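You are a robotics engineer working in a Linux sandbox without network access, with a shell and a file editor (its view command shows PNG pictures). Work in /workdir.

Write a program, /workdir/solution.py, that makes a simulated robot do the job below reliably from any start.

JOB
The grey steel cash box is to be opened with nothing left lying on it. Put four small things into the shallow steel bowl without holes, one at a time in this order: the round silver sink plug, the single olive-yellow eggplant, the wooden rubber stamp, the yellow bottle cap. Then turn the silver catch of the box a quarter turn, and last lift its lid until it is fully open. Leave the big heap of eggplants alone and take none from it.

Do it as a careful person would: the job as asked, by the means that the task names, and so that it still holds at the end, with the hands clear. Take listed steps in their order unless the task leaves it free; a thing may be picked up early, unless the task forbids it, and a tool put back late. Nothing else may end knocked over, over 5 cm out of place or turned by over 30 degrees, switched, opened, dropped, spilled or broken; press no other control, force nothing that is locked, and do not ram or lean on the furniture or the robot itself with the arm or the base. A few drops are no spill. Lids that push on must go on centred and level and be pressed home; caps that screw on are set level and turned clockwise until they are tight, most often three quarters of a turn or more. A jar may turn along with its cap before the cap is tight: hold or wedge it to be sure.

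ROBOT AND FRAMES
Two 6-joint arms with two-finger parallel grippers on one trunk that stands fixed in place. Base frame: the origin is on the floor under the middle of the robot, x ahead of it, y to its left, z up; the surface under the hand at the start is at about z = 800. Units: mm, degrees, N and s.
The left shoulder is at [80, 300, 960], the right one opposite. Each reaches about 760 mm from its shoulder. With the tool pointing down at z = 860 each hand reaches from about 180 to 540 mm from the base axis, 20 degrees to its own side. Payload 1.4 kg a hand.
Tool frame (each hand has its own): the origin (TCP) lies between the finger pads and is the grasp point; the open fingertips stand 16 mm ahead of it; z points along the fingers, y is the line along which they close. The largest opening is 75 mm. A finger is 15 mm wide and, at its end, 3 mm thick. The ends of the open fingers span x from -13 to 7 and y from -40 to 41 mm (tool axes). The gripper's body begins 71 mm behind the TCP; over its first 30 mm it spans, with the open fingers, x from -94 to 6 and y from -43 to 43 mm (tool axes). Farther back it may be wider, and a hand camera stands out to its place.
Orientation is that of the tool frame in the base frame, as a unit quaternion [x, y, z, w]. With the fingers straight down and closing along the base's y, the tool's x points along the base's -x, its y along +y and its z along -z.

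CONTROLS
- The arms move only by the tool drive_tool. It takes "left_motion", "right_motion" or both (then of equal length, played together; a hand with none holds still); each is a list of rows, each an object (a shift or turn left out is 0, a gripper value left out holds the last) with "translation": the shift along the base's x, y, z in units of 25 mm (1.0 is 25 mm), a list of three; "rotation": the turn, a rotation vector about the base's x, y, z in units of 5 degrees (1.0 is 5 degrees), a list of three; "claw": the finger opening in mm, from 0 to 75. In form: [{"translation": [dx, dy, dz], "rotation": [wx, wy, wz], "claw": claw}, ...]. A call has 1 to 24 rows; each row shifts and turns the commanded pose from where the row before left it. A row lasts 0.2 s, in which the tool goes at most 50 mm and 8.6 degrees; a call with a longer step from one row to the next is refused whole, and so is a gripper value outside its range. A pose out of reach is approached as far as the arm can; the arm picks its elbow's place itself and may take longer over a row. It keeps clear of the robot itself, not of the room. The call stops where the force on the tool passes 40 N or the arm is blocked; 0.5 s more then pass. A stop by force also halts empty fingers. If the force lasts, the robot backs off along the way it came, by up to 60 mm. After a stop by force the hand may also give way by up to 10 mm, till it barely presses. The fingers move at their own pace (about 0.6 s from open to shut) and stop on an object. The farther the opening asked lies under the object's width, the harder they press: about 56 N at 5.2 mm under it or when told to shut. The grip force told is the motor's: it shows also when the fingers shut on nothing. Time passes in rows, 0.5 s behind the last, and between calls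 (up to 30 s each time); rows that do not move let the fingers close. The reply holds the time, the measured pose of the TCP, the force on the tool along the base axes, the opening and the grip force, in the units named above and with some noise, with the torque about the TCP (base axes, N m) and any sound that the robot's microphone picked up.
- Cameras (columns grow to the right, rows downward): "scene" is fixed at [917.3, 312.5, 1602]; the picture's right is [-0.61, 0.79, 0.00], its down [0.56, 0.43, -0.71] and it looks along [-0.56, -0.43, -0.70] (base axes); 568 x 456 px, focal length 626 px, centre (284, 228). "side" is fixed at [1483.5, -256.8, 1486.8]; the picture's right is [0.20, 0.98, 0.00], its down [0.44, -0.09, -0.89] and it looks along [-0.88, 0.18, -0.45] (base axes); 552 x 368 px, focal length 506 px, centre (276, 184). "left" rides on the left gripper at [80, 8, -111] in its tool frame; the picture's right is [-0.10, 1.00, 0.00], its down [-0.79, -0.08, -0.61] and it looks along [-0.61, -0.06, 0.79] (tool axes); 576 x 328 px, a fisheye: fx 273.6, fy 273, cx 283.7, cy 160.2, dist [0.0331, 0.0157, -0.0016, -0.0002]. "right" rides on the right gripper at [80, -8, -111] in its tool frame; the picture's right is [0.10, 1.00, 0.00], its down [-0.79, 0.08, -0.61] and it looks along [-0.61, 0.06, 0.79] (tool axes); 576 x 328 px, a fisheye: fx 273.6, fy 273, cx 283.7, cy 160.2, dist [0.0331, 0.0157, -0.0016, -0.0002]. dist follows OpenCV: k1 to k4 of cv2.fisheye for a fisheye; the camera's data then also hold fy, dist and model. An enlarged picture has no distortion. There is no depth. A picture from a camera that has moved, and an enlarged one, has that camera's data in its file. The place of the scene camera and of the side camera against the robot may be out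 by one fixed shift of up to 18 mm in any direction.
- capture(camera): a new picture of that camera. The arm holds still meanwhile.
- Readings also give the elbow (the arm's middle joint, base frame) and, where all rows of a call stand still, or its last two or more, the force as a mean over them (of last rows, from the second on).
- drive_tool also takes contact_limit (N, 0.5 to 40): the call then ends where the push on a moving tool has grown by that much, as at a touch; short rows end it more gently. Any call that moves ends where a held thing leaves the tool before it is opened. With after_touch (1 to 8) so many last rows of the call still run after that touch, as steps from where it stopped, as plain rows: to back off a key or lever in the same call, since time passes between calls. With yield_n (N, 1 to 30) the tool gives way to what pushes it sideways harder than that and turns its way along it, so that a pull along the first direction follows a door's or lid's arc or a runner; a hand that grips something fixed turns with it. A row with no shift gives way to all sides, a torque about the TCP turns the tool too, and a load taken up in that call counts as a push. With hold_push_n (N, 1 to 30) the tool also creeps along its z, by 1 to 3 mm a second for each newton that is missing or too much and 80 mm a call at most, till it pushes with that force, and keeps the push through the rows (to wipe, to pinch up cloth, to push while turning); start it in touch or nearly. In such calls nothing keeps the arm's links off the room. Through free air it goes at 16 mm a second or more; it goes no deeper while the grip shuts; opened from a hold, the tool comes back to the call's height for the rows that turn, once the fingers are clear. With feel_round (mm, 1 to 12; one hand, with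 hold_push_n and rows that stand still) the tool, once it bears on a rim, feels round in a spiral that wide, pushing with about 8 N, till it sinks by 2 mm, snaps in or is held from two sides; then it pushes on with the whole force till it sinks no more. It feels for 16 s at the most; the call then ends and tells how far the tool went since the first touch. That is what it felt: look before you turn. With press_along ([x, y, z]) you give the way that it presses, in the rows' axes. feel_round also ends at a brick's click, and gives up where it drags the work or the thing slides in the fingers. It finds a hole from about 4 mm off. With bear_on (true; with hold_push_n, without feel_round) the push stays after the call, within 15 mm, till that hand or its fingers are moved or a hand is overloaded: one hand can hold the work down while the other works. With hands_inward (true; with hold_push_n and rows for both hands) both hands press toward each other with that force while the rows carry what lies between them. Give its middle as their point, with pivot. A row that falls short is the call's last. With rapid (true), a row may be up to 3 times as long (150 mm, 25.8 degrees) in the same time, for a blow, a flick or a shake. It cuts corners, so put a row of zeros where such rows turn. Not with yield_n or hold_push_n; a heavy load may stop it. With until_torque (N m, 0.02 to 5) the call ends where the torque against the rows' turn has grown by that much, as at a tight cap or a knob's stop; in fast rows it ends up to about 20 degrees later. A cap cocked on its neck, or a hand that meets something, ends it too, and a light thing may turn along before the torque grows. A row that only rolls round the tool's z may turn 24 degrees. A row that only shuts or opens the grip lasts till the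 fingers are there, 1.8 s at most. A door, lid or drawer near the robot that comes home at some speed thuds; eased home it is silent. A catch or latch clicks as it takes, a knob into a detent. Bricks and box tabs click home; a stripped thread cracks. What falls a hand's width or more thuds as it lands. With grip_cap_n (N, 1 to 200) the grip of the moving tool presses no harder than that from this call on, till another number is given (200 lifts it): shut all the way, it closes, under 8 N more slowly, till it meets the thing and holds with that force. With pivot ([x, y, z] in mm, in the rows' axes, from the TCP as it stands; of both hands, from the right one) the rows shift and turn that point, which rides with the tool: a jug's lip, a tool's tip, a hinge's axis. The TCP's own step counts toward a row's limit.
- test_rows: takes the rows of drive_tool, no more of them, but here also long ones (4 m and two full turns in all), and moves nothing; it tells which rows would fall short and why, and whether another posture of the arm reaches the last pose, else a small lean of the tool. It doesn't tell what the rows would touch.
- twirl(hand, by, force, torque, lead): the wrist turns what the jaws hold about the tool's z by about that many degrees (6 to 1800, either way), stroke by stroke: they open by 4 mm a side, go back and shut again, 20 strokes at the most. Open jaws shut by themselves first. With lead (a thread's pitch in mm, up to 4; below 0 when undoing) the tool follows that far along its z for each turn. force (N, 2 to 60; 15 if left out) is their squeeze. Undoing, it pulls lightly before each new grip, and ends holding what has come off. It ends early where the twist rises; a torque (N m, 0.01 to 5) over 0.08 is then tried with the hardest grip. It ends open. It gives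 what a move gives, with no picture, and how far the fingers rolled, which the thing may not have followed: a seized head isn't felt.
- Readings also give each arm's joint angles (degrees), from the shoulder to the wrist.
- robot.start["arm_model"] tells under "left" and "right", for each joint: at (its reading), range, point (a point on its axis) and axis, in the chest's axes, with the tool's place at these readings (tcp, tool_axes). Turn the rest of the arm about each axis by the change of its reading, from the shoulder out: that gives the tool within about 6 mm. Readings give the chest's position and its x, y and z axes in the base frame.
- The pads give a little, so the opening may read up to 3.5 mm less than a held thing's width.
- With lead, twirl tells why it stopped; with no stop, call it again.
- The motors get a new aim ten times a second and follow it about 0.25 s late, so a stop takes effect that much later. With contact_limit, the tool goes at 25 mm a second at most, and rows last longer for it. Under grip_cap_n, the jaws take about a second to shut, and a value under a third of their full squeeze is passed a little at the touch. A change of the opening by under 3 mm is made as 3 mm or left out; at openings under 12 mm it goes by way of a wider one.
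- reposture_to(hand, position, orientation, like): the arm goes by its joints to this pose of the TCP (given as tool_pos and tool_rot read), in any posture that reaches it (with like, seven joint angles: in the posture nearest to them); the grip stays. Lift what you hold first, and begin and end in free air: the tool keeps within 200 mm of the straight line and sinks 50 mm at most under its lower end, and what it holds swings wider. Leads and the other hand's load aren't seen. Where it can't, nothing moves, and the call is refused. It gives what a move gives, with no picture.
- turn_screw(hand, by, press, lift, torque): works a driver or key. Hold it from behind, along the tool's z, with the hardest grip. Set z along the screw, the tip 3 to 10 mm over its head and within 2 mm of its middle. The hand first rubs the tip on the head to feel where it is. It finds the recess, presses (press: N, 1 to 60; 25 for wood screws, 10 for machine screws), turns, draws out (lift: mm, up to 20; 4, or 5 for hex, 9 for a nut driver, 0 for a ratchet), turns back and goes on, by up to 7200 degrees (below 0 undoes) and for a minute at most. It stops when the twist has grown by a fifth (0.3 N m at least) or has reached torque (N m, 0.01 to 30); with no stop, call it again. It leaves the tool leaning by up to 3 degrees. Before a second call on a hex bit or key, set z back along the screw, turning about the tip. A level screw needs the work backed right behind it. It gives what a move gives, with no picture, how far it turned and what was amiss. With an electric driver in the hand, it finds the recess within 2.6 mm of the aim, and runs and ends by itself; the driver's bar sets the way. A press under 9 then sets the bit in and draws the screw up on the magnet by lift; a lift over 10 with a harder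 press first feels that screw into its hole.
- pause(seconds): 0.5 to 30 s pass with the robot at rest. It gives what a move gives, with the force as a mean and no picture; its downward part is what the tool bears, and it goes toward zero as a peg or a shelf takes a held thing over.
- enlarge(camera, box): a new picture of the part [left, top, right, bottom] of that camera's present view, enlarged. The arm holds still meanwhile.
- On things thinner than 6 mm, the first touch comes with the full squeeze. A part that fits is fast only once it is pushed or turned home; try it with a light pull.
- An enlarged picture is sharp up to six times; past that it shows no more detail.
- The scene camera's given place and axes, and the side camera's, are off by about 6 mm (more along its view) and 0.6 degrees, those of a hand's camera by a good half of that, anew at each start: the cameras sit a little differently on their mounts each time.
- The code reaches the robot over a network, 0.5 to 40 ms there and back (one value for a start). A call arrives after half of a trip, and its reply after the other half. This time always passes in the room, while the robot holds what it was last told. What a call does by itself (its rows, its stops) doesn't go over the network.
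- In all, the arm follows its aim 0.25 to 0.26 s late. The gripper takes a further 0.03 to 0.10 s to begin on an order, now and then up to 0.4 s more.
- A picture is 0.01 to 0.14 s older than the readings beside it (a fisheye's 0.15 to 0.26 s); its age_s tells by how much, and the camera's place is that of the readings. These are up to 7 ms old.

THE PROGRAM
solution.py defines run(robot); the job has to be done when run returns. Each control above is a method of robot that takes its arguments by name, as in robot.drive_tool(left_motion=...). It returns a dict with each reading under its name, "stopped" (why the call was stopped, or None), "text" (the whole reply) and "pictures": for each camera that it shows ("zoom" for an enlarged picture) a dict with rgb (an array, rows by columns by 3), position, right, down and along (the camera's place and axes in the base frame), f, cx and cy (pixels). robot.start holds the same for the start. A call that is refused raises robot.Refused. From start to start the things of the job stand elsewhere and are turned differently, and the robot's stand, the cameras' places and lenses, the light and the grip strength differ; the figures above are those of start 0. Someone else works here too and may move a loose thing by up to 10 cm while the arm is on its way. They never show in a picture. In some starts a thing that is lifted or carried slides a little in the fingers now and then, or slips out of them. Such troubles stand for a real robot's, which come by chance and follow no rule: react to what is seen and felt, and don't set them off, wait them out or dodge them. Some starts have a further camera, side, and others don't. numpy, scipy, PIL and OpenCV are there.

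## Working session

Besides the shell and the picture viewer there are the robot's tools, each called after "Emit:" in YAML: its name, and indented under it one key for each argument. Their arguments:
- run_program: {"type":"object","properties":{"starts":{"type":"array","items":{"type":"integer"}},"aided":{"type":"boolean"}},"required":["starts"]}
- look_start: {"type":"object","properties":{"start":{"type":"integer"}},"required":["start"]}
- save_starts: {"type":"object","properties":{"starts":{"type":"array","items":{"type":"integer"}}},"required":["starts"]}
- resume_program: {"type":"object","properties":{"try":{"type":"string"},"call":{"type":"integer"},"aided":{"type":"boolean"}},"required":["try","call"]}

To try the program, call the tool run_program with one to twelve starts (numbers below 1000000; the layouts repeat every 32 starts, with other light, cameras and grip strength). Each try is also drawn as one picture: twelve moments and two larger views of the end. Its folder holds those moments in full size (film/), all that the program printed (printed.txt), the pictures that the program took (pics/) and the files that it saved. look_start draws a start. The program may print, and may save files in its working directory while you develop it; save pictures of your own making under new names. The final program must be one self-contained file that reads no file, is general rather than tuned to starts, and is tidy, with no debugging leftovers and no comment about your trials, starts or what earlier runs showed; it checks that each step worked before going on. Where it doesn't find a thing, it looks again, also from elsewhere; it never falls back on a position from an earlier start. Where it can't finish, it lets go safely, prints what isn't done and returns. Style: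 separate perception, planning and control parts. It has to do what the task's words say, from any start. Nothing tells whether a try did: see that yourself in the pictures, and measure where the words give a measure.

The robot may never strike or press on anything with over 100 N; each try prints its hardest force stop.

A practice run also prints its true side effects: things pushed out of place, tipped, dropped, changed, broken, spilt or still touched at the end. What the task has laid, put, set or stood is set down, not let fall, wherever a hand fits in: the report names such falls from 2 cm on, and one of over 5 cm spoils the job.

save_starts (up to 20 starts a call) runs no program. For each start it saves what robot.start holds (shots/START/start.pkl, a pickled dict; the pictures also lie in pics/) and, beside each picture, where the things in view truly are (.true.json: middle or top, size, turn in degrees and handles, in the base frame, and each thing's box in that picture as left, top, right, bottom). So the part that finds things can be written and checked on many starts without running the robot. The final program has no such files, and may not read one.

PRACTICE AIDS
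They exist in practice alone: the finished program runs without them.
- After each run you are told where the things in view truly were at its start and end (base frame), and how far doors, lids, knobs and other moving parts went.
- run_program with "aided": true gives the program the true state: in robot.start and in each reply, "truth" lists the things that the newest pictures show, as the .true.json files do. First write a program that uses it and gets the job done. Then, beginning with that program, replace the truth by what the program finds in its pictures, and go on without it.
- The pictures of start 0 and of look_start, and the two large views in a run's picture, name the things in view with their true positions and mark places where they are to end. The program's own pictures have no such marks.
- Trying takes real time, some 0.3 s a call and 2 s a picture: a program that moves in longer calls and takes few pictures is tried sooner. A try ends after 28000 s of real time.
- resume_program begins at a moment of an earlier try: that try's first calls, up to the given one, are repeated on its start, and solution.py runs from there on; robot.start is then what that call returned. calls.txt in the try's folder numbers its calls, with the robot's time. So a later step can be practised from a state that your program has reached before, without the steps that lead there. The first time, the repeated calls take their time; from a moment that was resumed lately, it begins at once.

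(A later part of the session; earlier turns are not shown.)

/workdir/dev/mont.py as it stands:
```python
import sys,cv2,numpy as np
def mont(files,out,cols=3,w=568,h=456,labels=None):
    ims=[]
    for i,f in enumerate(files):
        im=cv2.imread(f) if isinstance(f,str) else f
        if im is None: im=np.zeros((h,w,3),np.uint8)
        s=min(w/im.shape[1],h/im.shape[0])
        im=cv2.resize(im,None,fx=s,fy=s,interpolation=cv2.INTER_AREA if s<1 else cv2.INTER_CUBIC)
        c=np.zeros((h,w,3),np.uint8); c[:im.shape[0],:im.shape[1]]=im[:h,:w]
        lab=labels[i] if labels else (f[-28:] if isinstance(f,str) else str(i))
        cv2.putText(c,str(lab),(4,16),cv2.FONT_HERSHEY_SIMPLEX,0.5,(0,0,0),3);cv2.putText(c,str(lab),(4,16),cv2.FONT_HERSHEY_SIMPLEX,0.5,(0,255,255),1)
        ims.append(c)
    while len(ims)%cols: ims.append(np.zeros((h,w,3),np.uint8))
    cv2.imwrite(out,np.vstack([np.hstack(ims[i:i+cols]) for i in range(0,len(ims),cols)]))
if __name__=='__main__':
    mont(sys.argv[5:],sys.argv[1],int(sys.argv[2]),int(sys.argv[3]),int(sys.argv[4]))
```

View /workdir/v/m0.png

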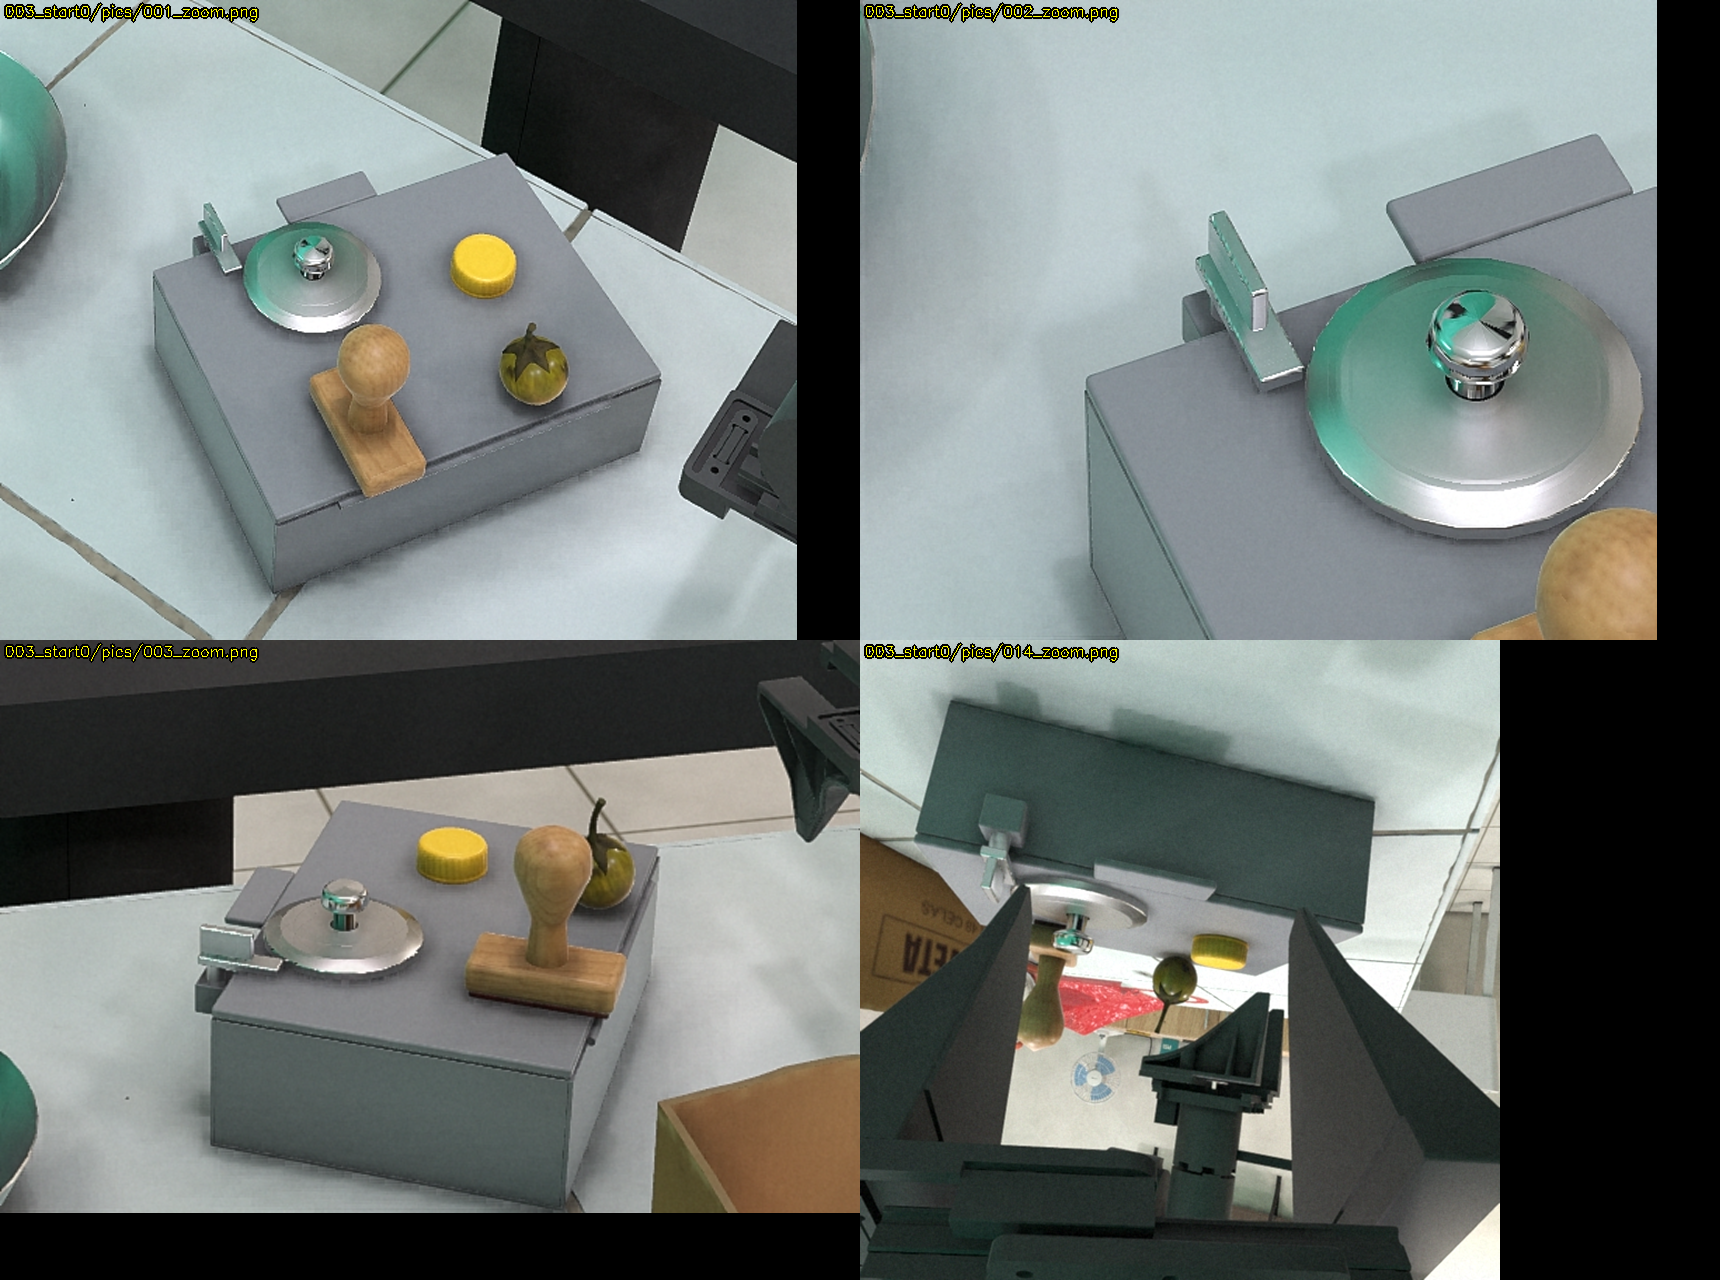

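View /workdir/v/m1.png

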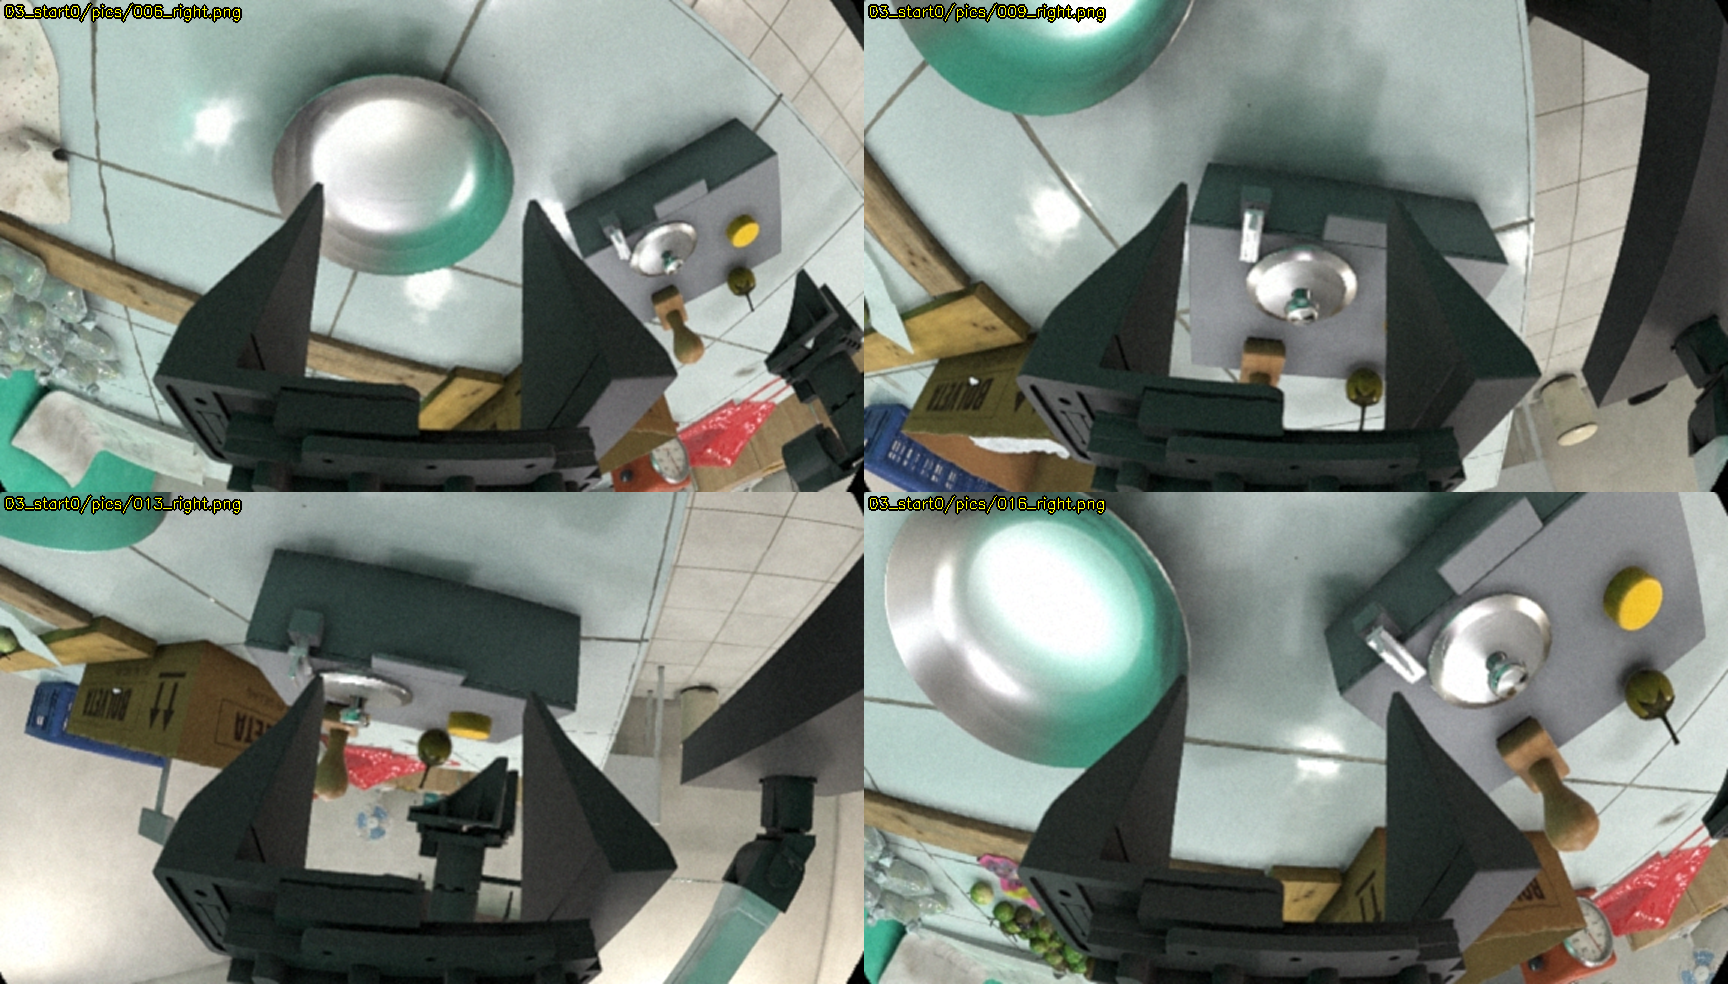

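```bash
cd /workdir; cat > dev/meas.py <<'E'
import pickle,numpy as np,cv2
from scipy.optimize import least_squares
from scipy.spatial.transform import Rotation as Rot
log=pickle.load(open('runs/003_start0/log.pkl','rb'))
Z=[r['pictures']['zoom'] for r in log if 'zoom' in r['pictures']]
for i,z in enumerate(Z):
    im=cv2.resize(z['rgb'][...,::-1],None,fx=3,fy=3,interpolation=cv2.INTER_CUBIC)
    cv2.imwrite(f'v/z{i}.png',im)
# hand-picked points in the montage (scale factors) -> local coordinates
s0=640/456; s2=860/552; s4=640/576
B=np.array([437,74,0.]);Rb=Rot.from_euler('z',-120,degrees=True).as_matrix()
obs={0:{'FL':(154,270),'FR':(507,153),'BR':(661,376),'BL':(276,520),'BLb':(273,593),'BRb':(640,450),'FLb':(155,346),'T1':(276,199),'T2':(364,171),'T1r':(290,223),'T2r':(378,195),'W1':(208,204),'W2':(226,235),'TG':(232,272)},
     2:{'FL':(211,1010-640),'FR':(342,800-640),'BR':(659,845-640),'BL':(572,1070-640),'BLb':(566,1207-640),'FLb':(211,1143-640),'T1':(226,918-640),'T2':(260,868-640),'T1r':(263,921-640),'T2r':(296,871-640),'W1':(201,926-640),'W2':(251,930-640),'TG':(280,962-640)},
     4:{'FL':(915-860,838-640),'FR':(1363-860,931-640),'FLb':(953-860,699-640),'FRb':(1374-860,801-640),'T1':(1095-860,864-640),'T2':(1217-860,886-640),'T1r':(1094-860,878-640),'T2r':(1204-860,901-640),'BR':(1262-860,973-640)}}
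sc={0:s0,2:s2,4:s4}
names=['T1','T2','T1r','T2r','W1','W2','TG']
def pts(x):
    xf,xb=x[0],x[1]
    P={'FL':(xf,100,867),'FR':(xf,-100,867),'BR':(xb,-100,867),'BL':(xb,100,867),'BLb':(xb,100,800),'BRb':(xb,-100,800),'FLb':(xf,100,800),'FRb':(xf,-100,800)}
    for i,n in enumerate(names):P[n]=x[2+3*i:5+3*i]
    return P
def res(x):
    P=pts(x);r=[(x[1]+81)*3]
    for j,(k,o) in enumerate(obs.items()):
        z=Z[k];c=x[23+6*j:29+6*j]
        R=Rot.from_rotvec(c[:3]/57.3).as_matrix()@np.array([z['right'],z['down'],z['along']]).T
        for n,uv in o.items():
            d=R.T@(Rb@np.array(P[n],float)+B-z['position']-c[3:])
            r+=list(np.array([z['cx']+z['f']*d[0]/d[2],z['cy']+z['f']*d[1]/d[2]])-np.array(uv)/sc[k])
        r+=list(c[:3]/3)+list(c[3:]/15)
    return np.array(r)
x0=np.r_[69,-81,np.tile([80,20,867],7),np.zeros(18)]
s=least_squares(res,x0)
print(np.round(s.x[:2],1),{n:np.round(v,1).tolist() for n,v in pts(s.x).items() if n in names},np.round(s.x[23:].reshape(3,6),1),np.abs(s.fun).max())
E
python3 dev/meas.py
```

```text
[ 69.3 -81. ] {'T1': [86.8, 24.4, 867.2], 'T2': [87.0, -26.2, 865.8], 'T1r': [69.8, 24.5, 867.8], 'T2r': [69.2, -24.9, 867.6], 'W1': [85.4, 63.7, 883.7], 'W2': [63.2, 63.3, 885.1], 'TG': [49.5, 65.9, 873.3]} [[-0.2 -0.5  0.4 -7.1 10.3 -0.1]
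 [-0.4  0.4  0.1  9.3  4.2 -4.9]
 [-0.1 -5.4  3.7 -0.1 -2.   2.9]] 2.5080136715675394
```

```bash
cd /workdir; cat > dev/kin0.py <<'E'
import numpy as np,pickle
from scipy.spatial.transform import Rotation as Rot
def rv(v): return Rot.from_rotvec(v).as_matrix()
class Chain:
    def __init__(s,m,chest):
        k=[i for i,r in enumerate(m['range']) if r[1]>r[0]]; s.k=k
        s.at=np.array(m['at'])[k]; s.rng=np.array(m['range'])[k]
        s.pt=np.array(m['point'])[k]+chest; s.ax=np.array(m['axis'])[k]; s.ax/=np.linalg.norm(s.ax,axis=1)[:,None]
        s.tcp=np.array(m['tcp'])+chest; s.R=Rot.from_matrix(np.array(m['tool_axes']).T).as_matrix()
    def fk(s,q,jac=False):
        R=np.eye(3);t=np.zeros(3);P=[];A=[]
        Rs=rv(s.ax*np.radians(q-s.at)[:,None])
        for i in range(6):
            P.append(R@s.pt[i]+t);A.append(R@s.ax[i])
            t=t+R@(s.pt[i]-Rs[i]@s.pt[i]);R=R@Rs[i]
        p=R@s.tcp+t
        if jac:
            A=np.array(A);return p,R@s.R,np.vstack([np.cross(A,p-np.array(P)).T,A.T])
        return p,R@s.R
    def ik(s,p,R,q0):
        q=np.array(q0,float)
        for _ in range(60):
            a,B,J=s.fk(q,True);e=np.r_[p-a,200*Rot.from_matrix(R@B.T).as_rotvec()];J[3:]*=200
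            if np.abs(e).max()<0.05:break
            d=np.degrees(np.linalg.solve(J.T@J+25*np.eye(6),J.T@e));d*=min(1,20/np.abs(d).max());q+=d
        return q,np.abs(e).max()<0.5, min((q-s.rng[:,0]).min(),(s.rng[:,1]-q).min())
def down(yaw,pitch=0,roll=0): return Rot.from_euler('ZYZ',[yaw,180-pitch,roll],degrees=True).as_matrix()
if __name__=='__main__':
    st=pickle.load(open('shots/0/start.pkl','rb'))
    C=Chain(st['arm_model']['right'],np.array([0,0,960.]))
    for r in pickle.load(open('runs/003_start0/log.pkl','rb')):
        if 'right_tool_pos' in r:
            p,R=C.fk(np.array(r['right_joint angles'])[C.k]);print(np.round(p-r['right_tool_pos'],1),np.round(Rot.from_matrix(R@Rot.from_quat(r['right_tool_rot']).as_matrix().T).as_rotvec(degrees=True),1))
    for n,p in [('plug',(497,32,889)),('egg',(487,146,883)),('stamp',(555,102,928)),('cap',(442,96,883)),('bowl',(625,-213,825)),('bowl2',(423,-191,825)),('catch',(503,-25,890))]:
        az=np.degrees(np.arctan2(p[1]+300,p[0]-60))
        for dz in (0,50,100):
            print(n,dz,[ (t,int(C.ik(np.array(p)+[0,0,dz],down(az,t),C.at)[2]) if C.ik(np.array(p)+[0,0,dz],down(az,t),C.at)[1] else None) for t in (0,10,20,30,40,50,60)])
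E
python3 dev/kin0.py
```

```text
[-0.3 -0.2 -0.1] [ 0.1  0.  -0. ]
[ 0.1 -0.2  0.5] [ 0.1 -0.1 -0.1]
[-0.1  0.1  0.1] [ 0.1 -0.  -0. ]
[ 0.2  0.1 -0.2] [ 0.1 -0.1  0.1]
[0.2 0.2 0.3] [ 0.1 -0.   0.1]
[-0.2  0.  -0.2] [-0.  0.  0.]
plug 0 [(0, None), (10, None), (20, 11), (30, 45), (40, 66), (50, 79), (60, 67)]
plug 50 [(0, None), (10, None), (20, None), (30, 34), (40, 56), (50, 76), (60, 72)]
plug 100 [(0, None), (10, None), (20, None), (30, 11), (40, 45), (50, 65), (60, 79)]
egg 0 [(0, None), (10, None), (20, None), (30, None), (40, 44), (50, 67), (60, 73)]
egg 50 [(0, None), (10, None), (20, None), (30, None), (40, 27), (50, 60), (60, 78)]
egg 100 [(0, None), (10, None), (20, None), (30, None), (40, None), (50, 48), (60, 70)]
stamp 0 [(0, None), (10, None), (20, None), (30, None), (40, None), (50, 50), (60, 70)]
stamp 50 [(0, None), (10, None), (20, None), (30, None), (40, None), (50, 34), (60, 62)]
stamp 100 [(0, None), (10, None), (20, None), (30, None), (40, None), (50, None), (60, 50)]
cap 0 [(0, None), (10, None), (20, 15), (30, 46), (40, 67), (50, 79), (60, 67)]
cap 50 [(0, None), (10, None), (20, None), (30, 35), (40, 57), (50, 77), (60, 72)]
cap 100 [(0, None), (10, None), (20, None), (30, 16), (40, 46), (50, 66), (60, 78)]
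bowl 0 [(0, None), (10, None), (20, None), (30, 52), (40, 69), (50, 73), (60, 61)]
bowl 50 [(0, None), (10, None), (20, None), (30, 42), (40, 65), (50, 79), (60, 70)]
bowl 100 [(0, None), (10, None), (20, None), (30, 29), (40, 55), (50, 76), (60, 77)]
bowl2 0 [(0, 34), (10, 49), (20, 62), (30, 50), (40, 39), (50, 29), (60, 20)]
bowl2 50 [(0, 24), (10, 39), (20, 53), (30, 55), (40, 44), (50, 33), (60, 23)]
bowl2 100 [(0, 14), (10, 28), (20, 42), (30, 57), (40, 51), (50, 40), (60, 29)]
catch 0 [(0, None), (10, None), (20, 29), (30, 51), (40, 70), (50, 71), (60, 59)]
catch 50 [(0, None), (10, None), (20, 14), (30, 40), (40, 60), (50, 77), (60, 64)]
catch 100 [(0, None), (10, None), (20, None), (30, 27), (40, 49), (50, 68), (60, 71)]
```

```bash
cd /workdir; python3 - <<'E'
k=open('dev/kin0.py').read().split("if __name__")[0]
open('solution.py','w').write(k+'''
def run(robot):
    st=robot.start
    T={t['name']:t for t in st['truth']}
    C=Chain(st['arm_model']['right'],np.array([0,0,960.]))
    S={'p':np.array(st['right_tool_pos']),'R':Rot.from_quat(st['right_tool_rot']).as_matrix(),'r':st}
    log=[]
    def go(p,R,tag='',hold=0,**kw):
        d=np.array(p)-S['p']; w=Rot.from_matrix(R@S['R'].T).as_rotvec(degrees=True)
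        n=int(max(np.linalg.norm(d)/25,np.linalg.norm(w)/6))+1
        rows=[{'translation':list(d/n/25),'rotation':list(w/n/5)} for _ in range(n)]+[{}]*hold
        r=robot.drive_tool(right_motion=rows,**kw); S.update(p=np.array(p,float),R=R,r=r)
        print(tag,np.round(p),'err',np.round(r['right_tool_pos']-S['p'],1),np.round(Rot.from_matrix(Rot.from_quat(r['right_tool_rot']).as_matrix()@R.T).as_rotvec(degrees=True),1),r['stopped'],r['t'],r['right_contact_force'],'short' if 'out of reach' in r['text'] else '')
        return r
    def snap(tag):
        robot.pause(seconds=0.5)
        r=robot.capture(camera='right'); log.append((tag,S['r'],r['pictures']['right']))
    b=np.array(T['cash box']['centre'])
    go([380,-280,980],down(0,20),'up')
    P=np.array(T['plug']['centre'])
    go(P+[-30,-30,90],down(40,30),'over')
    for i in range(3): go(S['p'],S['R'],'zero')
    for i in range(5): go(S['p']+[0,0,2],S['R'],'z+2')
    for i in range(7): go(S['p']+[0,0,-2],S['R'],'z-2')
    for i in range(5): go(S['p']+[2,0,0],S['R'],'x+2')
    for i in range(7): go(S['p']+[-2,0,0],S['R'],'x-2')
    for i in range(4): go(S['p']+[0,3,0],S['R'],'y+3')
    for i in range(5): go(S['p']+[0,-3,0],S['R'],'y-3')
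    rng=np.random.default_rng(0)
    for i in range(24):
        while True:
            p=b+[rng.uniform(-110,20),rng.uniform(-130,10),0];p[2]=rng.uniform(985,1040) if p[1]>b[1]-70 else rng.uniform(940,1030)
            R=down(rng.uniform(15,75),rng.uniform(5,40),rng.uniform(-20,20))
            q,ok,m=C.ik(p,R,C.at)
            if ok and m>10:break
        go([*S['p'][:2],max(S['p'][2],985)],down(45,40))
        go([*p[:2],max(p[2],985)],down(45,40))
        go(p,R,'view',hold=1);snap('v')
    pickle.dump((st,log),open('log.pkl','wb'))
''')
E
```

```text
(no output)
```

Emit:
run_program:
  starts: [0,32]
  aided: true

```text
start 0: the program ran to its end; ended at 161 s after 158 calls; force stops 0; side effects: none; picture: runs/004_start0/film.png
truly, at the start (base frame, mm): plug middle [447.0, 32.0, 880.0], turned -90.0 degrees; scale bowl middle [503.0, -208.0, 822.0], turned -152.0 degrees; eggplant middle [437.0, 146.0, 894.0], turned -121.0 degrees; rubber stamp middle [505.0, 102.0, 906.0], turned -120.0 degrees; lid middle [392.0, 96.0, 873.0], turned -90.0 degrees; cash box catch middle [457.0, -18.0, 873.0], turned to 0.0 degrees (shut 0.0, open 90.0); cash box lid middle [439.0, 78.0, 865.0], turned to -0.0 degrees (shut 0.0, open 100.0); cash box middle [437.0, 74.0, 834.0], turned -120.0 degrees; weathered board middle [798.0, -427.0, 808.0], turned -95.0 degrees; dotted cloth middle [581.0, -702.0, 837.0], its own corners [[446.0, -572.0, 801.0], [461.0, -817.0, 801.0], [708.0, -837.0, 801.0], [708.0, -560.0, 801.0]], 55% lying open
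truly, at the end (base frame, mm): plug middle [447.0, 32.0, 880.0], turned -90.0 degrees; scale bowl middle [503.0, -208.0, 822.0], turned -152.0 degrees; eggplant middle [437.0, 146.0, 894.0], turned -121.0 degrees; rubber stamp middle [505.0, 102.0, 906.0], turned -120.0 degrees; lid middle [392.0, 96.0, 873.0], turned -90.0 degrees; cash box catch middle [457.0, -18.0, 873.0], turned to 0.0 degrees (shut 0.0, open 90.0); cash box lid middle [439.0, 78.0, 865.0], turned to -0.0 degrees (shut 0.0, open 100.0); cash box middle [437.0, 74.0, 834.0], turned -120.0 degrees
truly, parts that move: cash box catch turns from 0 (shut) to 90 (open) degrees: 0 at the start, 0 to 0 on the way, 0 at the end; cash box lid turns from 0 (shut) to 100 (open) degrees: -0 at the start, -0 to -0 on the way, -0 at the end
] None 110.0 [3.3, 2.8, 1.8] 
view [442. -24. 951.] err [ 1.1 -1.2  4.9] [ 0.4 -0.4  0.1] None 111.6 [-4.0, -4.6, -1.4] 
 [442. -24. 985.] err [ 1.6  1.5 -2.8] [-0.4  0.5 -0.4] None 114.0 [6.6, 6.1, 2.8] 
 [ 432.   22. 1001.] err [-0.5 -0.6  2.2] [ 0.4 -0.5  0.1] None 115.1 [-7.4, -6.3, -4.7] 
view [ 432.   22. 1001.] err [-0.9 -0.7  3.5] [ 0.4 -0.3  0.5] None 116.2 [-3.6, -4.6, -3.0] 
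 [ 432.   22. 1001.] err [ 1.1 -0.3 -3.9] [-0.6  0.3 -0.4] None 118.2 [5.2, 6.5, 2.4] 
 [452.  -4. 990.] err [-0.3  0.8 -6.7] [-0.9  0.7 -0.3] None 119.1 [3.5, 2.8, 2.4] 
view [452.  -4. 990.] err [ 1.8 -2.8  1.8] [-0.2 -0.3 -0.7] None 120.6 [-3.6, -3.1, -2.2] 
 [452.  -4. 990.] err [-0.6  1.9 -3.8] [-0.6  0.5  0.4] None 123.0 [5.6, 4.2, 2.2] 
 [328.  -5. 985.] err [-1.1  0.3 -0.1] [-0.5  0.1  0.3] None 124.5 [3.8, 3.0, 2.6] 
view [328.  -5. 947.] err [-2.2 -0.   1.7] [ 0.  -0.3 -0. ] None 126.2 [-3.3, -3.6, -2.1] 
 [328.  -5. 985.] err [ 1.1  0.5 -1.7] [-0.5  0.4  0.1] None 128.8 [5.3, 4.0, 2.3] 
 [ 441.   58. 1022.] err [-1.5 -0.2  1.7] [ 0.2 -0.5 -0.3] None 130.5 [-7.6, -7.3, -4.9] 
view [ 441.   58. 1022.] err [-0.5 -0.4  3.9] [ 0.2 -0.2 -0.3] None 132.0 [-3.9, -3.4, -2.6] 
 [ 441.   58. 1022.] err [ 1.3 -0.5 -4.9] [-0.6  0.5  0.4] None 134.3 [3.6, 2.3, 1.5] 
 [439. -21. 985.] err [-0.3  0.4 -3.8] [-0.6  0.7 -0.1] None 135.7 [5.6, 5.2, 2.7] 
view [439. -21. 953.] err [ 1.5 -3.1  2.6] [ 0.1 -0.2 -0.4] None 137.4 [-3.8, -3.5, -1.8] 
 [439. -21. 985.] err [ 0.3  1.3 -3.7] [-0.5  0.7  0.2] None 139.9 [3.7, 2.1, 1.4] 
 [ 454.   27. 1003.] err [-0.1 -1.4  2.7] [ 0.3 -0.3  0.3] None 141.0 [-5.8, -5.1, -4.0] 
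view [ 454.   27. 1003.] err [ 0.8 -1.8  3.1] [ 0.3 -0.2  0.2] None 142.4 [-5.2, -5.6, -3.4] 
 [ 454.   27. 1003.] err [ 0.7  1.2 -3. ] [-0.3  0.2 -0.3] None 144.5 [4.7, 5.9, 3.0] 
 [350.  -2. 985.] err [ 1.9 -3.  -1.4] [-0.6  0.4  0.2] None 146.0 [5.9, 3.9, 2.9] 
view [350.  -2. 946.] err [ 0.2 -2.7  2.2] [ 0.1 -0.3 -0.6] None 148.1 [-3.7, -4.2, -2.4] 
 [350.  -2. 985.] err [ 1.1 -0.2 -2.4] [-0.5  0.4  0.3] None 151.2 [5.7, 3.6, 2.7] 
 [ 441.   10. 1035.] err [-3.  -0.8  3.2] [ 0.1 -0.3 -0.3] None 152.7 [-7.7, -5.5, -5.5] 
view [ 441.   10. 1035.] err [0.1 0.1 2.3] [ 0.1 -0.3 -0.3] None 154.4 [-3.3, -1.4, -1.8] 
 [ 441.   10. 1035.] err [ 2.8 -0.6 -4.5] [-0.6  0.4  0.6] None 156.9 [5.5, 4.9, 4.1] 
 [ 337.  -46. 1018.] err [3.  1.3 0.7] [-0.6  0.5  0.4] None 158.5 [4.5, 1.9, 2.6] 
view [ 337.  -46. 1018.] err [ 1.  -3.5  1.6] [-0.2 -0.3 -0.5] None 160.2 [-3.7, -2.3, -2.7]

start 32: the program ran to its end; ended at 164 s after 158 calls; force stops 0; side effects: none; picture: runs/004_start32/film.png
truly, at the start (base frame, mm): plug middle [447.0, 32.0, 880.0], turned -90.0 degrees; scale bowl middle [503.0, -208.0, 822.0], turned -152.0 degrees; eggplant middle [437.0, 146.0, 894.0], turned -121.0 degrees; rubber stamp middle [505.0, 102.0, 906.0], turned -120.0 degrees; lid middle [392.0, 96.0, 873.0], turned -90.0 degrees; cash box catch middle [457.0, -18.0, 873.0], turned to 0.0 degrees (shut 0.0, open 90.0); cash box lid middle [439.0, 78.0, 865.0], turned to -0.0 degrees (shut 0.0, open 100.0); cash box middle [437.0, 74.0, 834.0], turned -120.0 degrees; weathered board middle [798.0, -427.0, 808.0], turned -95.0 degrees; dotted cloth middle [581.0, -702.0, 837.0], its own corners [[446.0, -572.0, 801.0], [461.0, -817.0, 801.0], [708.0, -837.0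, 801.0], [708.0, -560.0, 801.0]], 55% lying open
truly, at the end (base frame, mm): plug middle [447.0, 32.0, 880.0], turned -90.0 degrees; scale bowl middle [503.0, -208.0, 822.0], turned -152.0 degrees; eggplant middle [437.0, 146.0, 894.0], turned -121.0 degrees; rubber stamp middle [505.0, 102.0, 906.0], turned -120.0 degrees; lid middle [392.0, 96.0, 873.0], turned -90.0 degrees; cash box catch middle [457.0, -18.0, 873.0], turned to 0.0 degrees (shut 0.0, open 90.0); cash box lid middle [439.0, 78.0, 865.0], turned to -0.0 degrees (shut 0.0, open 100.0); cash box middle [437.0, 74.0, 834.0], turned -120.0 degrees
truly, parts that move: cash box catch turns from 0 (shut) to 90 (open) degrees: 0 at the start, 0 to 0 on the way, 0 at the end; cash box lid turns from 0 (shut) to 100 (open) degrees: -0 at the start, -0 to -0 on the way, -0 at the end
.6 [0.0, 1.7, -0.4] 
view [442. -24. 951.] err [ 1.2 -0.4  3.5] [ 0.6 -0.3  0. ] None 113.2 [-4.5, -3.7, -1.4] 
 [442. -24. 985.] err [ 0.5  1.4 -2.5] [-0.6  0.5 -0.5] None 115.6 [4.6, 3.9, 1.2] 
 [ 432.   22. 1001.] err [ 0.4 -0.9  2. ] [ 0.1 -0.3  0. ] None 116.7 [-5.1, -5.8, -3.9] 
view [ 432.   22. 1001.] err [ 1.  -0.6  2.6] [ 0.5 -0.5  0. ] None 117.8 [-6.7, -5.2, -3.4] 
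 [ 432.   22. 1001.] err [ 1.  -0.3 -4.4] [-0.5  0.8 -0.6] None 120.0 [-1.1, -0.3, -1.1] 
 [452.  -4. 990.] err [-1.   0.3 -4.9] [-0.7  0.8 -0.5] None 121.0 [2.9, 1.6, 0.8] 
view [452.  -4. 990.] err [ 0.7 -2.   1.7] [ 0.4 -0.3 -0.7] None 122.5 [-3.1, -2.1, -1.4] 
 [452.  -4. 990.] err [-1.   1.7 -4.7] [-0.3  0.6  0.4] None 124.9 [7.6, 4.4, 2.1] 
 [328.  -5. 985.] err [ 1.   1.2 -1.6] [-0.2  0.3  0.2] None 126.4 [2.3, 3.3, 1.2] 
view [328.  -5. 947.] err [-0.9  0.2  1.7] [ 0.2 -0.4  0. ] None 128.2 [-4.1, -3.1, -1.5] 
 [328.  -5. 985.] err [ 1.3  0.3 -0.6] [-0.3  0.6  0.2] None 130.8 [2.4, 0.9, 0.3] 
 [ 441.   58. 1022.] err [-0.9  0.6  4.6] [ 0.4 -0.3 -0.3] None 132.5 [-3.3, -1.8, -2.0] 
view [ 441.   58. 1022.] err [-1.6 -0.   3.3] [ 0.2 -0.2 -0.4] None 134.0 [-6.3, -3.5, -3.3] 
 [ 441.   58. 1022.] err [ 1.3 -0.2 -5. ] [-0.4  0.5  0.2] None 136.4 [6.3, 4.6, 3.1] 
 [439. -21. 985.] err [ 0.5  0.2 -3.1] [-0.3  0.5 -0.4] None 137.8 [5.3, 4.4, 2.2] 
view [439. -21. 953.] err [ 1.6 -2.   3.1] [ 0.5 -0.6 -0.5] None 139.5 [-2.9, -3.7, -2.1] 
 [439. -21. 985.] err [ 0.2  0.8 -3. ] [-0.4  0.6  0.5] None 142.1 [3.8, 3.0, 2.7] 
 [ 454.   27. 1003.] err [ 0.3 -3.3  2.6] [ 0.4 -0.3  0.2] None 143.2 [-7.2, -5.8, -3.8] 
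view [ 454.   27. 1003.] err [ 1.7 -1.7  3.9] [ 0.4 -0.4  0.2] None 144.6 [-9.3, -8.1, -5.9] 
 [ 454.   27. 1003.] err [ 0.8  1.  -3.6] [-0.4  0.3 -0.3] None 146.8 [4.0, 3.9, 2.4] 
 [350.  -2. 985.] err [ 1.5 -1.2 -3. ] [-0.5  0.3  0.3] None 148.3 [5.2, 3.3, 1.7] 
view [350.  -2. 946.] err [ 1.5 -1.6  2.9] [ 0.6 -0.5 -0.6] None 150.4 [-3.2, -3.8, -2.2] 
 [350.  -2. 985.] err [ 0.3  0.1 -1.3] [-0.1  0.6  0.4] None 153.4 [3.8, 2.7, 1.7] 
 [ 441.   10. 1035.] err [-0.1 -0.2  3.4] [ 0.5 -0.3 -0.3] None 155.0 [-7.1, -3.3, -4.5] 
view [ 441.   10. 1035.] err [-0.4  0.7  3.1] [ 0.3 -0.2 -0.5] None 156.7 [-3.7, -2.0, -2.4] 
 [ 441.   10. 1035.] err [ 2.3 -1.1 -4.5] [-0.6  0.5  0.1] None 159.3 [5.3, 3.1, 2.7] 
 [ 337.  -46. 1018.] err [ 2.4 -0.   0. ] [-0.3  0.1  0.3] None 160.8 [4.5, 2.2, 2.8] 
view [ 337.  -46. 1018.] err [ 1.  -2.2  1.4] [ 0.5 -0.4 -0.7] None 162.6 [-2.5, -2.7, -2.2]
```

```bash
cd /workdir; head -38 runs/004_start0/printed.txt | cut -c1-120; python3 dev/mont.py v/m1.png 4 432 246 $(ls runs/004_start0/pics/*right.png | sed -n 2,25p)
```

```text
up [ 380 -280  980] err [ 0.7 -1.1 -2.9] [0.2 0.3 0.3] None 1.4 [5.5, 1.6, 3.1] 
over [417.   2. 970.] err [-1.9 -1.8  1.8] [-0.2  0.1 -0.5] None 4.4 [1.3, 0.9, 0.5] 
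zero [417.   2. 970.] err [-1.8 -1.8  1.7] [-0.2  0.1 -0.5] None 5.1 [-2.5, -2.1, -0.5] 
zero [417.   2. 970.] err [-1.7 -1.8  1.7] [-0.2  0.1 -0.5] None 5.8 [-2.7, -1.4, 0.2] 
zero [417.   2. 970.] err [-1.7 -1.8  1.7] [-0.2  0.1 -0.5] None 6.5 [-1.4, -1.9, -0.8] 
z+2 [417.   2. 972.] err [ 0.  -0.7  2.9] [ 0.1 -0.3 -0.4] None 7.2 [-2.8, -2.9, -1.4] 
z+2 [417.   2. 974.] err [-0.2 -1.   1.9] [ 0.1 -0.3 -0.4] None 8.0 [-3.2, -2.1, -2.6] 
z+2 [417.   2. 976.] err [ 0.7 -1.3  2.9] [ 0.1 -0.4 -0.4] None 8.7 [-3.2, -3.1, -1.7] 
z+2 [417.   2. 978.] err [ 0.8 -1.5  2.2] [ 0.  -0.3 -0.4] None 9.4 [-6.3, -5.9, -3.4] 
z+2 [417.   2. 980.] err [ 0.1 -0.6  2.6] [ 0.2 -0.4 -0.3] None 10.1 [-5.9, -5.0, -3.5] 
z-2 [417.   2. 978.] err [ 0.2 -0.7  4.6] [ 0.2 -0.4 -0.3] None 10.8 [-0.4, 0.6, 0.4] 
z-2 [417.   2. 976.] err [ 0.9 -0.9  5.9] [ 0.2 -0.4 -0.3] None 11.6 [-0.7, 0.4, 0.6] 
z-2 [417.   2. 974.] err [ 0.6 -0.9  5. ] [ 0.  -0.3 -0.3] None 12.3 [0.5, 0.1, 1.8] 
z-2 [417.   2. 972.] err [ 1.2 -1.1  6.8] [ 0.2 -0.4 -0.3] None 13.0 [0.1, 0.3, 2.3] 
z-2 [417.   2. 970.] err [ 0.5 -1.   6.1] [ 0.  -0.3 -0.3] None 13.7 [-0.1, 0.2, 2.0] 
z-2 [417.   2. 968.] err [0.6 0.  7. ] [ 0.  -0.5 -0.2] None 14.4 [0.2, 0.6, 1.6] 
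z-2 [417.   2. 966.] err [ 0.3 -0.4  7.2] [ 0.  -0.4 -0.2] None 15.1 [0.3, 0.4, 2.0] 
x+2 [419.   2. 966.] err [-1.  -1.   5.9] [-0.1 -0.2 -0.3] None 15.8 [-3.1, -2.3, 0.3] 
x+2 [421.   2. 966.] err [-2.  -0.9  2.3] [-0.4  0.  -0.3] None 16.6 [-4.1, -2.9, -2.4] 
x+2 [423.   2. 966.] err [-1.3 -0.8  2.7] [-0.3 -0.1 -0.3] None 17.3 [-4.2, -2.7, -0.8] 
x+2 [425.   2. 966.] err [-1.6  0.4  3.2] [-0.2 -0.2 -0.2] None 18.0 [-6.5, -6.3, -3.5] 
x+2 [427.   2. 966.] err [-1.  -0.1  3.3] [-0.  -0.2 -0.3] None 18.7 [-4.3, -2.7, -1.2] 
x-2 [425.   2. 966.] err [0.9 0.  3.4] [ 0.  -0.3 -0.3] None 19.4 [-1.4, -0.7, 0.6] 
x-2 [423.   2. 966.] err [ 2.  -0.1  2. ] [-0.1 -0.2 -0.2] None 20.1 [4.8, 4.3, 3.4] 
x-2 [421.   2. 966.] err [ 1.7 -0.3 -1.3] [-0.5  0.1 -0.2] None 20.9 [3.3, 2.3, 1.7] 
x-2 [419.   2. 966.] err [ 2.5 -1.3 -3.2] [-0.6  0.4 -0.1] None 21.6 [4.5, 3.1, 1.5] 
x-2 [417.   2. 966.] err [ 2.7 -1.6 -4.4] [-0.7  0.5 -0. ] None 22.3 [3.3, 2.6, 2.0] 
x-2 [415.   2. 966.] err [ 2.7 -1.2 -4.1] [-0.7  0.6  0.2] None 23.0 [7.3, 5.3, 2.1] 
x-2 [413.   2. 966.] err [ 2.  -0.9 -4. ] [-0.7  0.6  0.2] None 23.7 [6.3, 5.6, 1.8] 
y+3 [413.   5. 966.] err [ 0.5 -2.  -4.2] [-0.7  0.8  0.3] None 24.4 [0.6, 0.4, -0.8] 
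y+3 [413.   8. 966.] err [-1.  -3.1 -4. ] [-0.7  0.8  0.3] None 25.2 [-0.8, -1.9, -2.0] 
y+3 [413.  11. 966.] err [-0.5 -2.6 -0.4] [-0.3  0.3  0.4] None 25.9 [-2.7, -3.6, -1.2] 
y+3 [413.  14. 966.] err [ 0.  -1.5  2.8] [ 0.2 -0.2  0.4] None 26.6 [-3.1, -3.7, -1.4] 
y-3 [413.  11. 966.] err [0.7 0.9 3.1] [ 0.2 -0.2  0.4] None 27.3 [-0.1, -0.4, -0.1] 
y-3 [413.   8. 966.] err [0.3 2.2 1.5] [ 0.1 -0.1  0.1] None 28.0 [3.7, 3.3, 1.8] 
y-3 [413.   5. 966.] err [-0.2  2.3 -2. ] [-0.3  0.4  0. ] None 28.8 [3.8, 3.5, 2.7] 
y-3 [413.   2. 966.] err [-0.4  1.6 -4.1] [-0.7  0.7 -0.2] None 29.5 [6.5, 6.3, 1.2] 
y-3 [413.  -1. 966.] err [-0.5  2.1 -3.9] [-0.8  0.6 -0.2] None 30.2 [3.3, 3.1, 1.0] 
```

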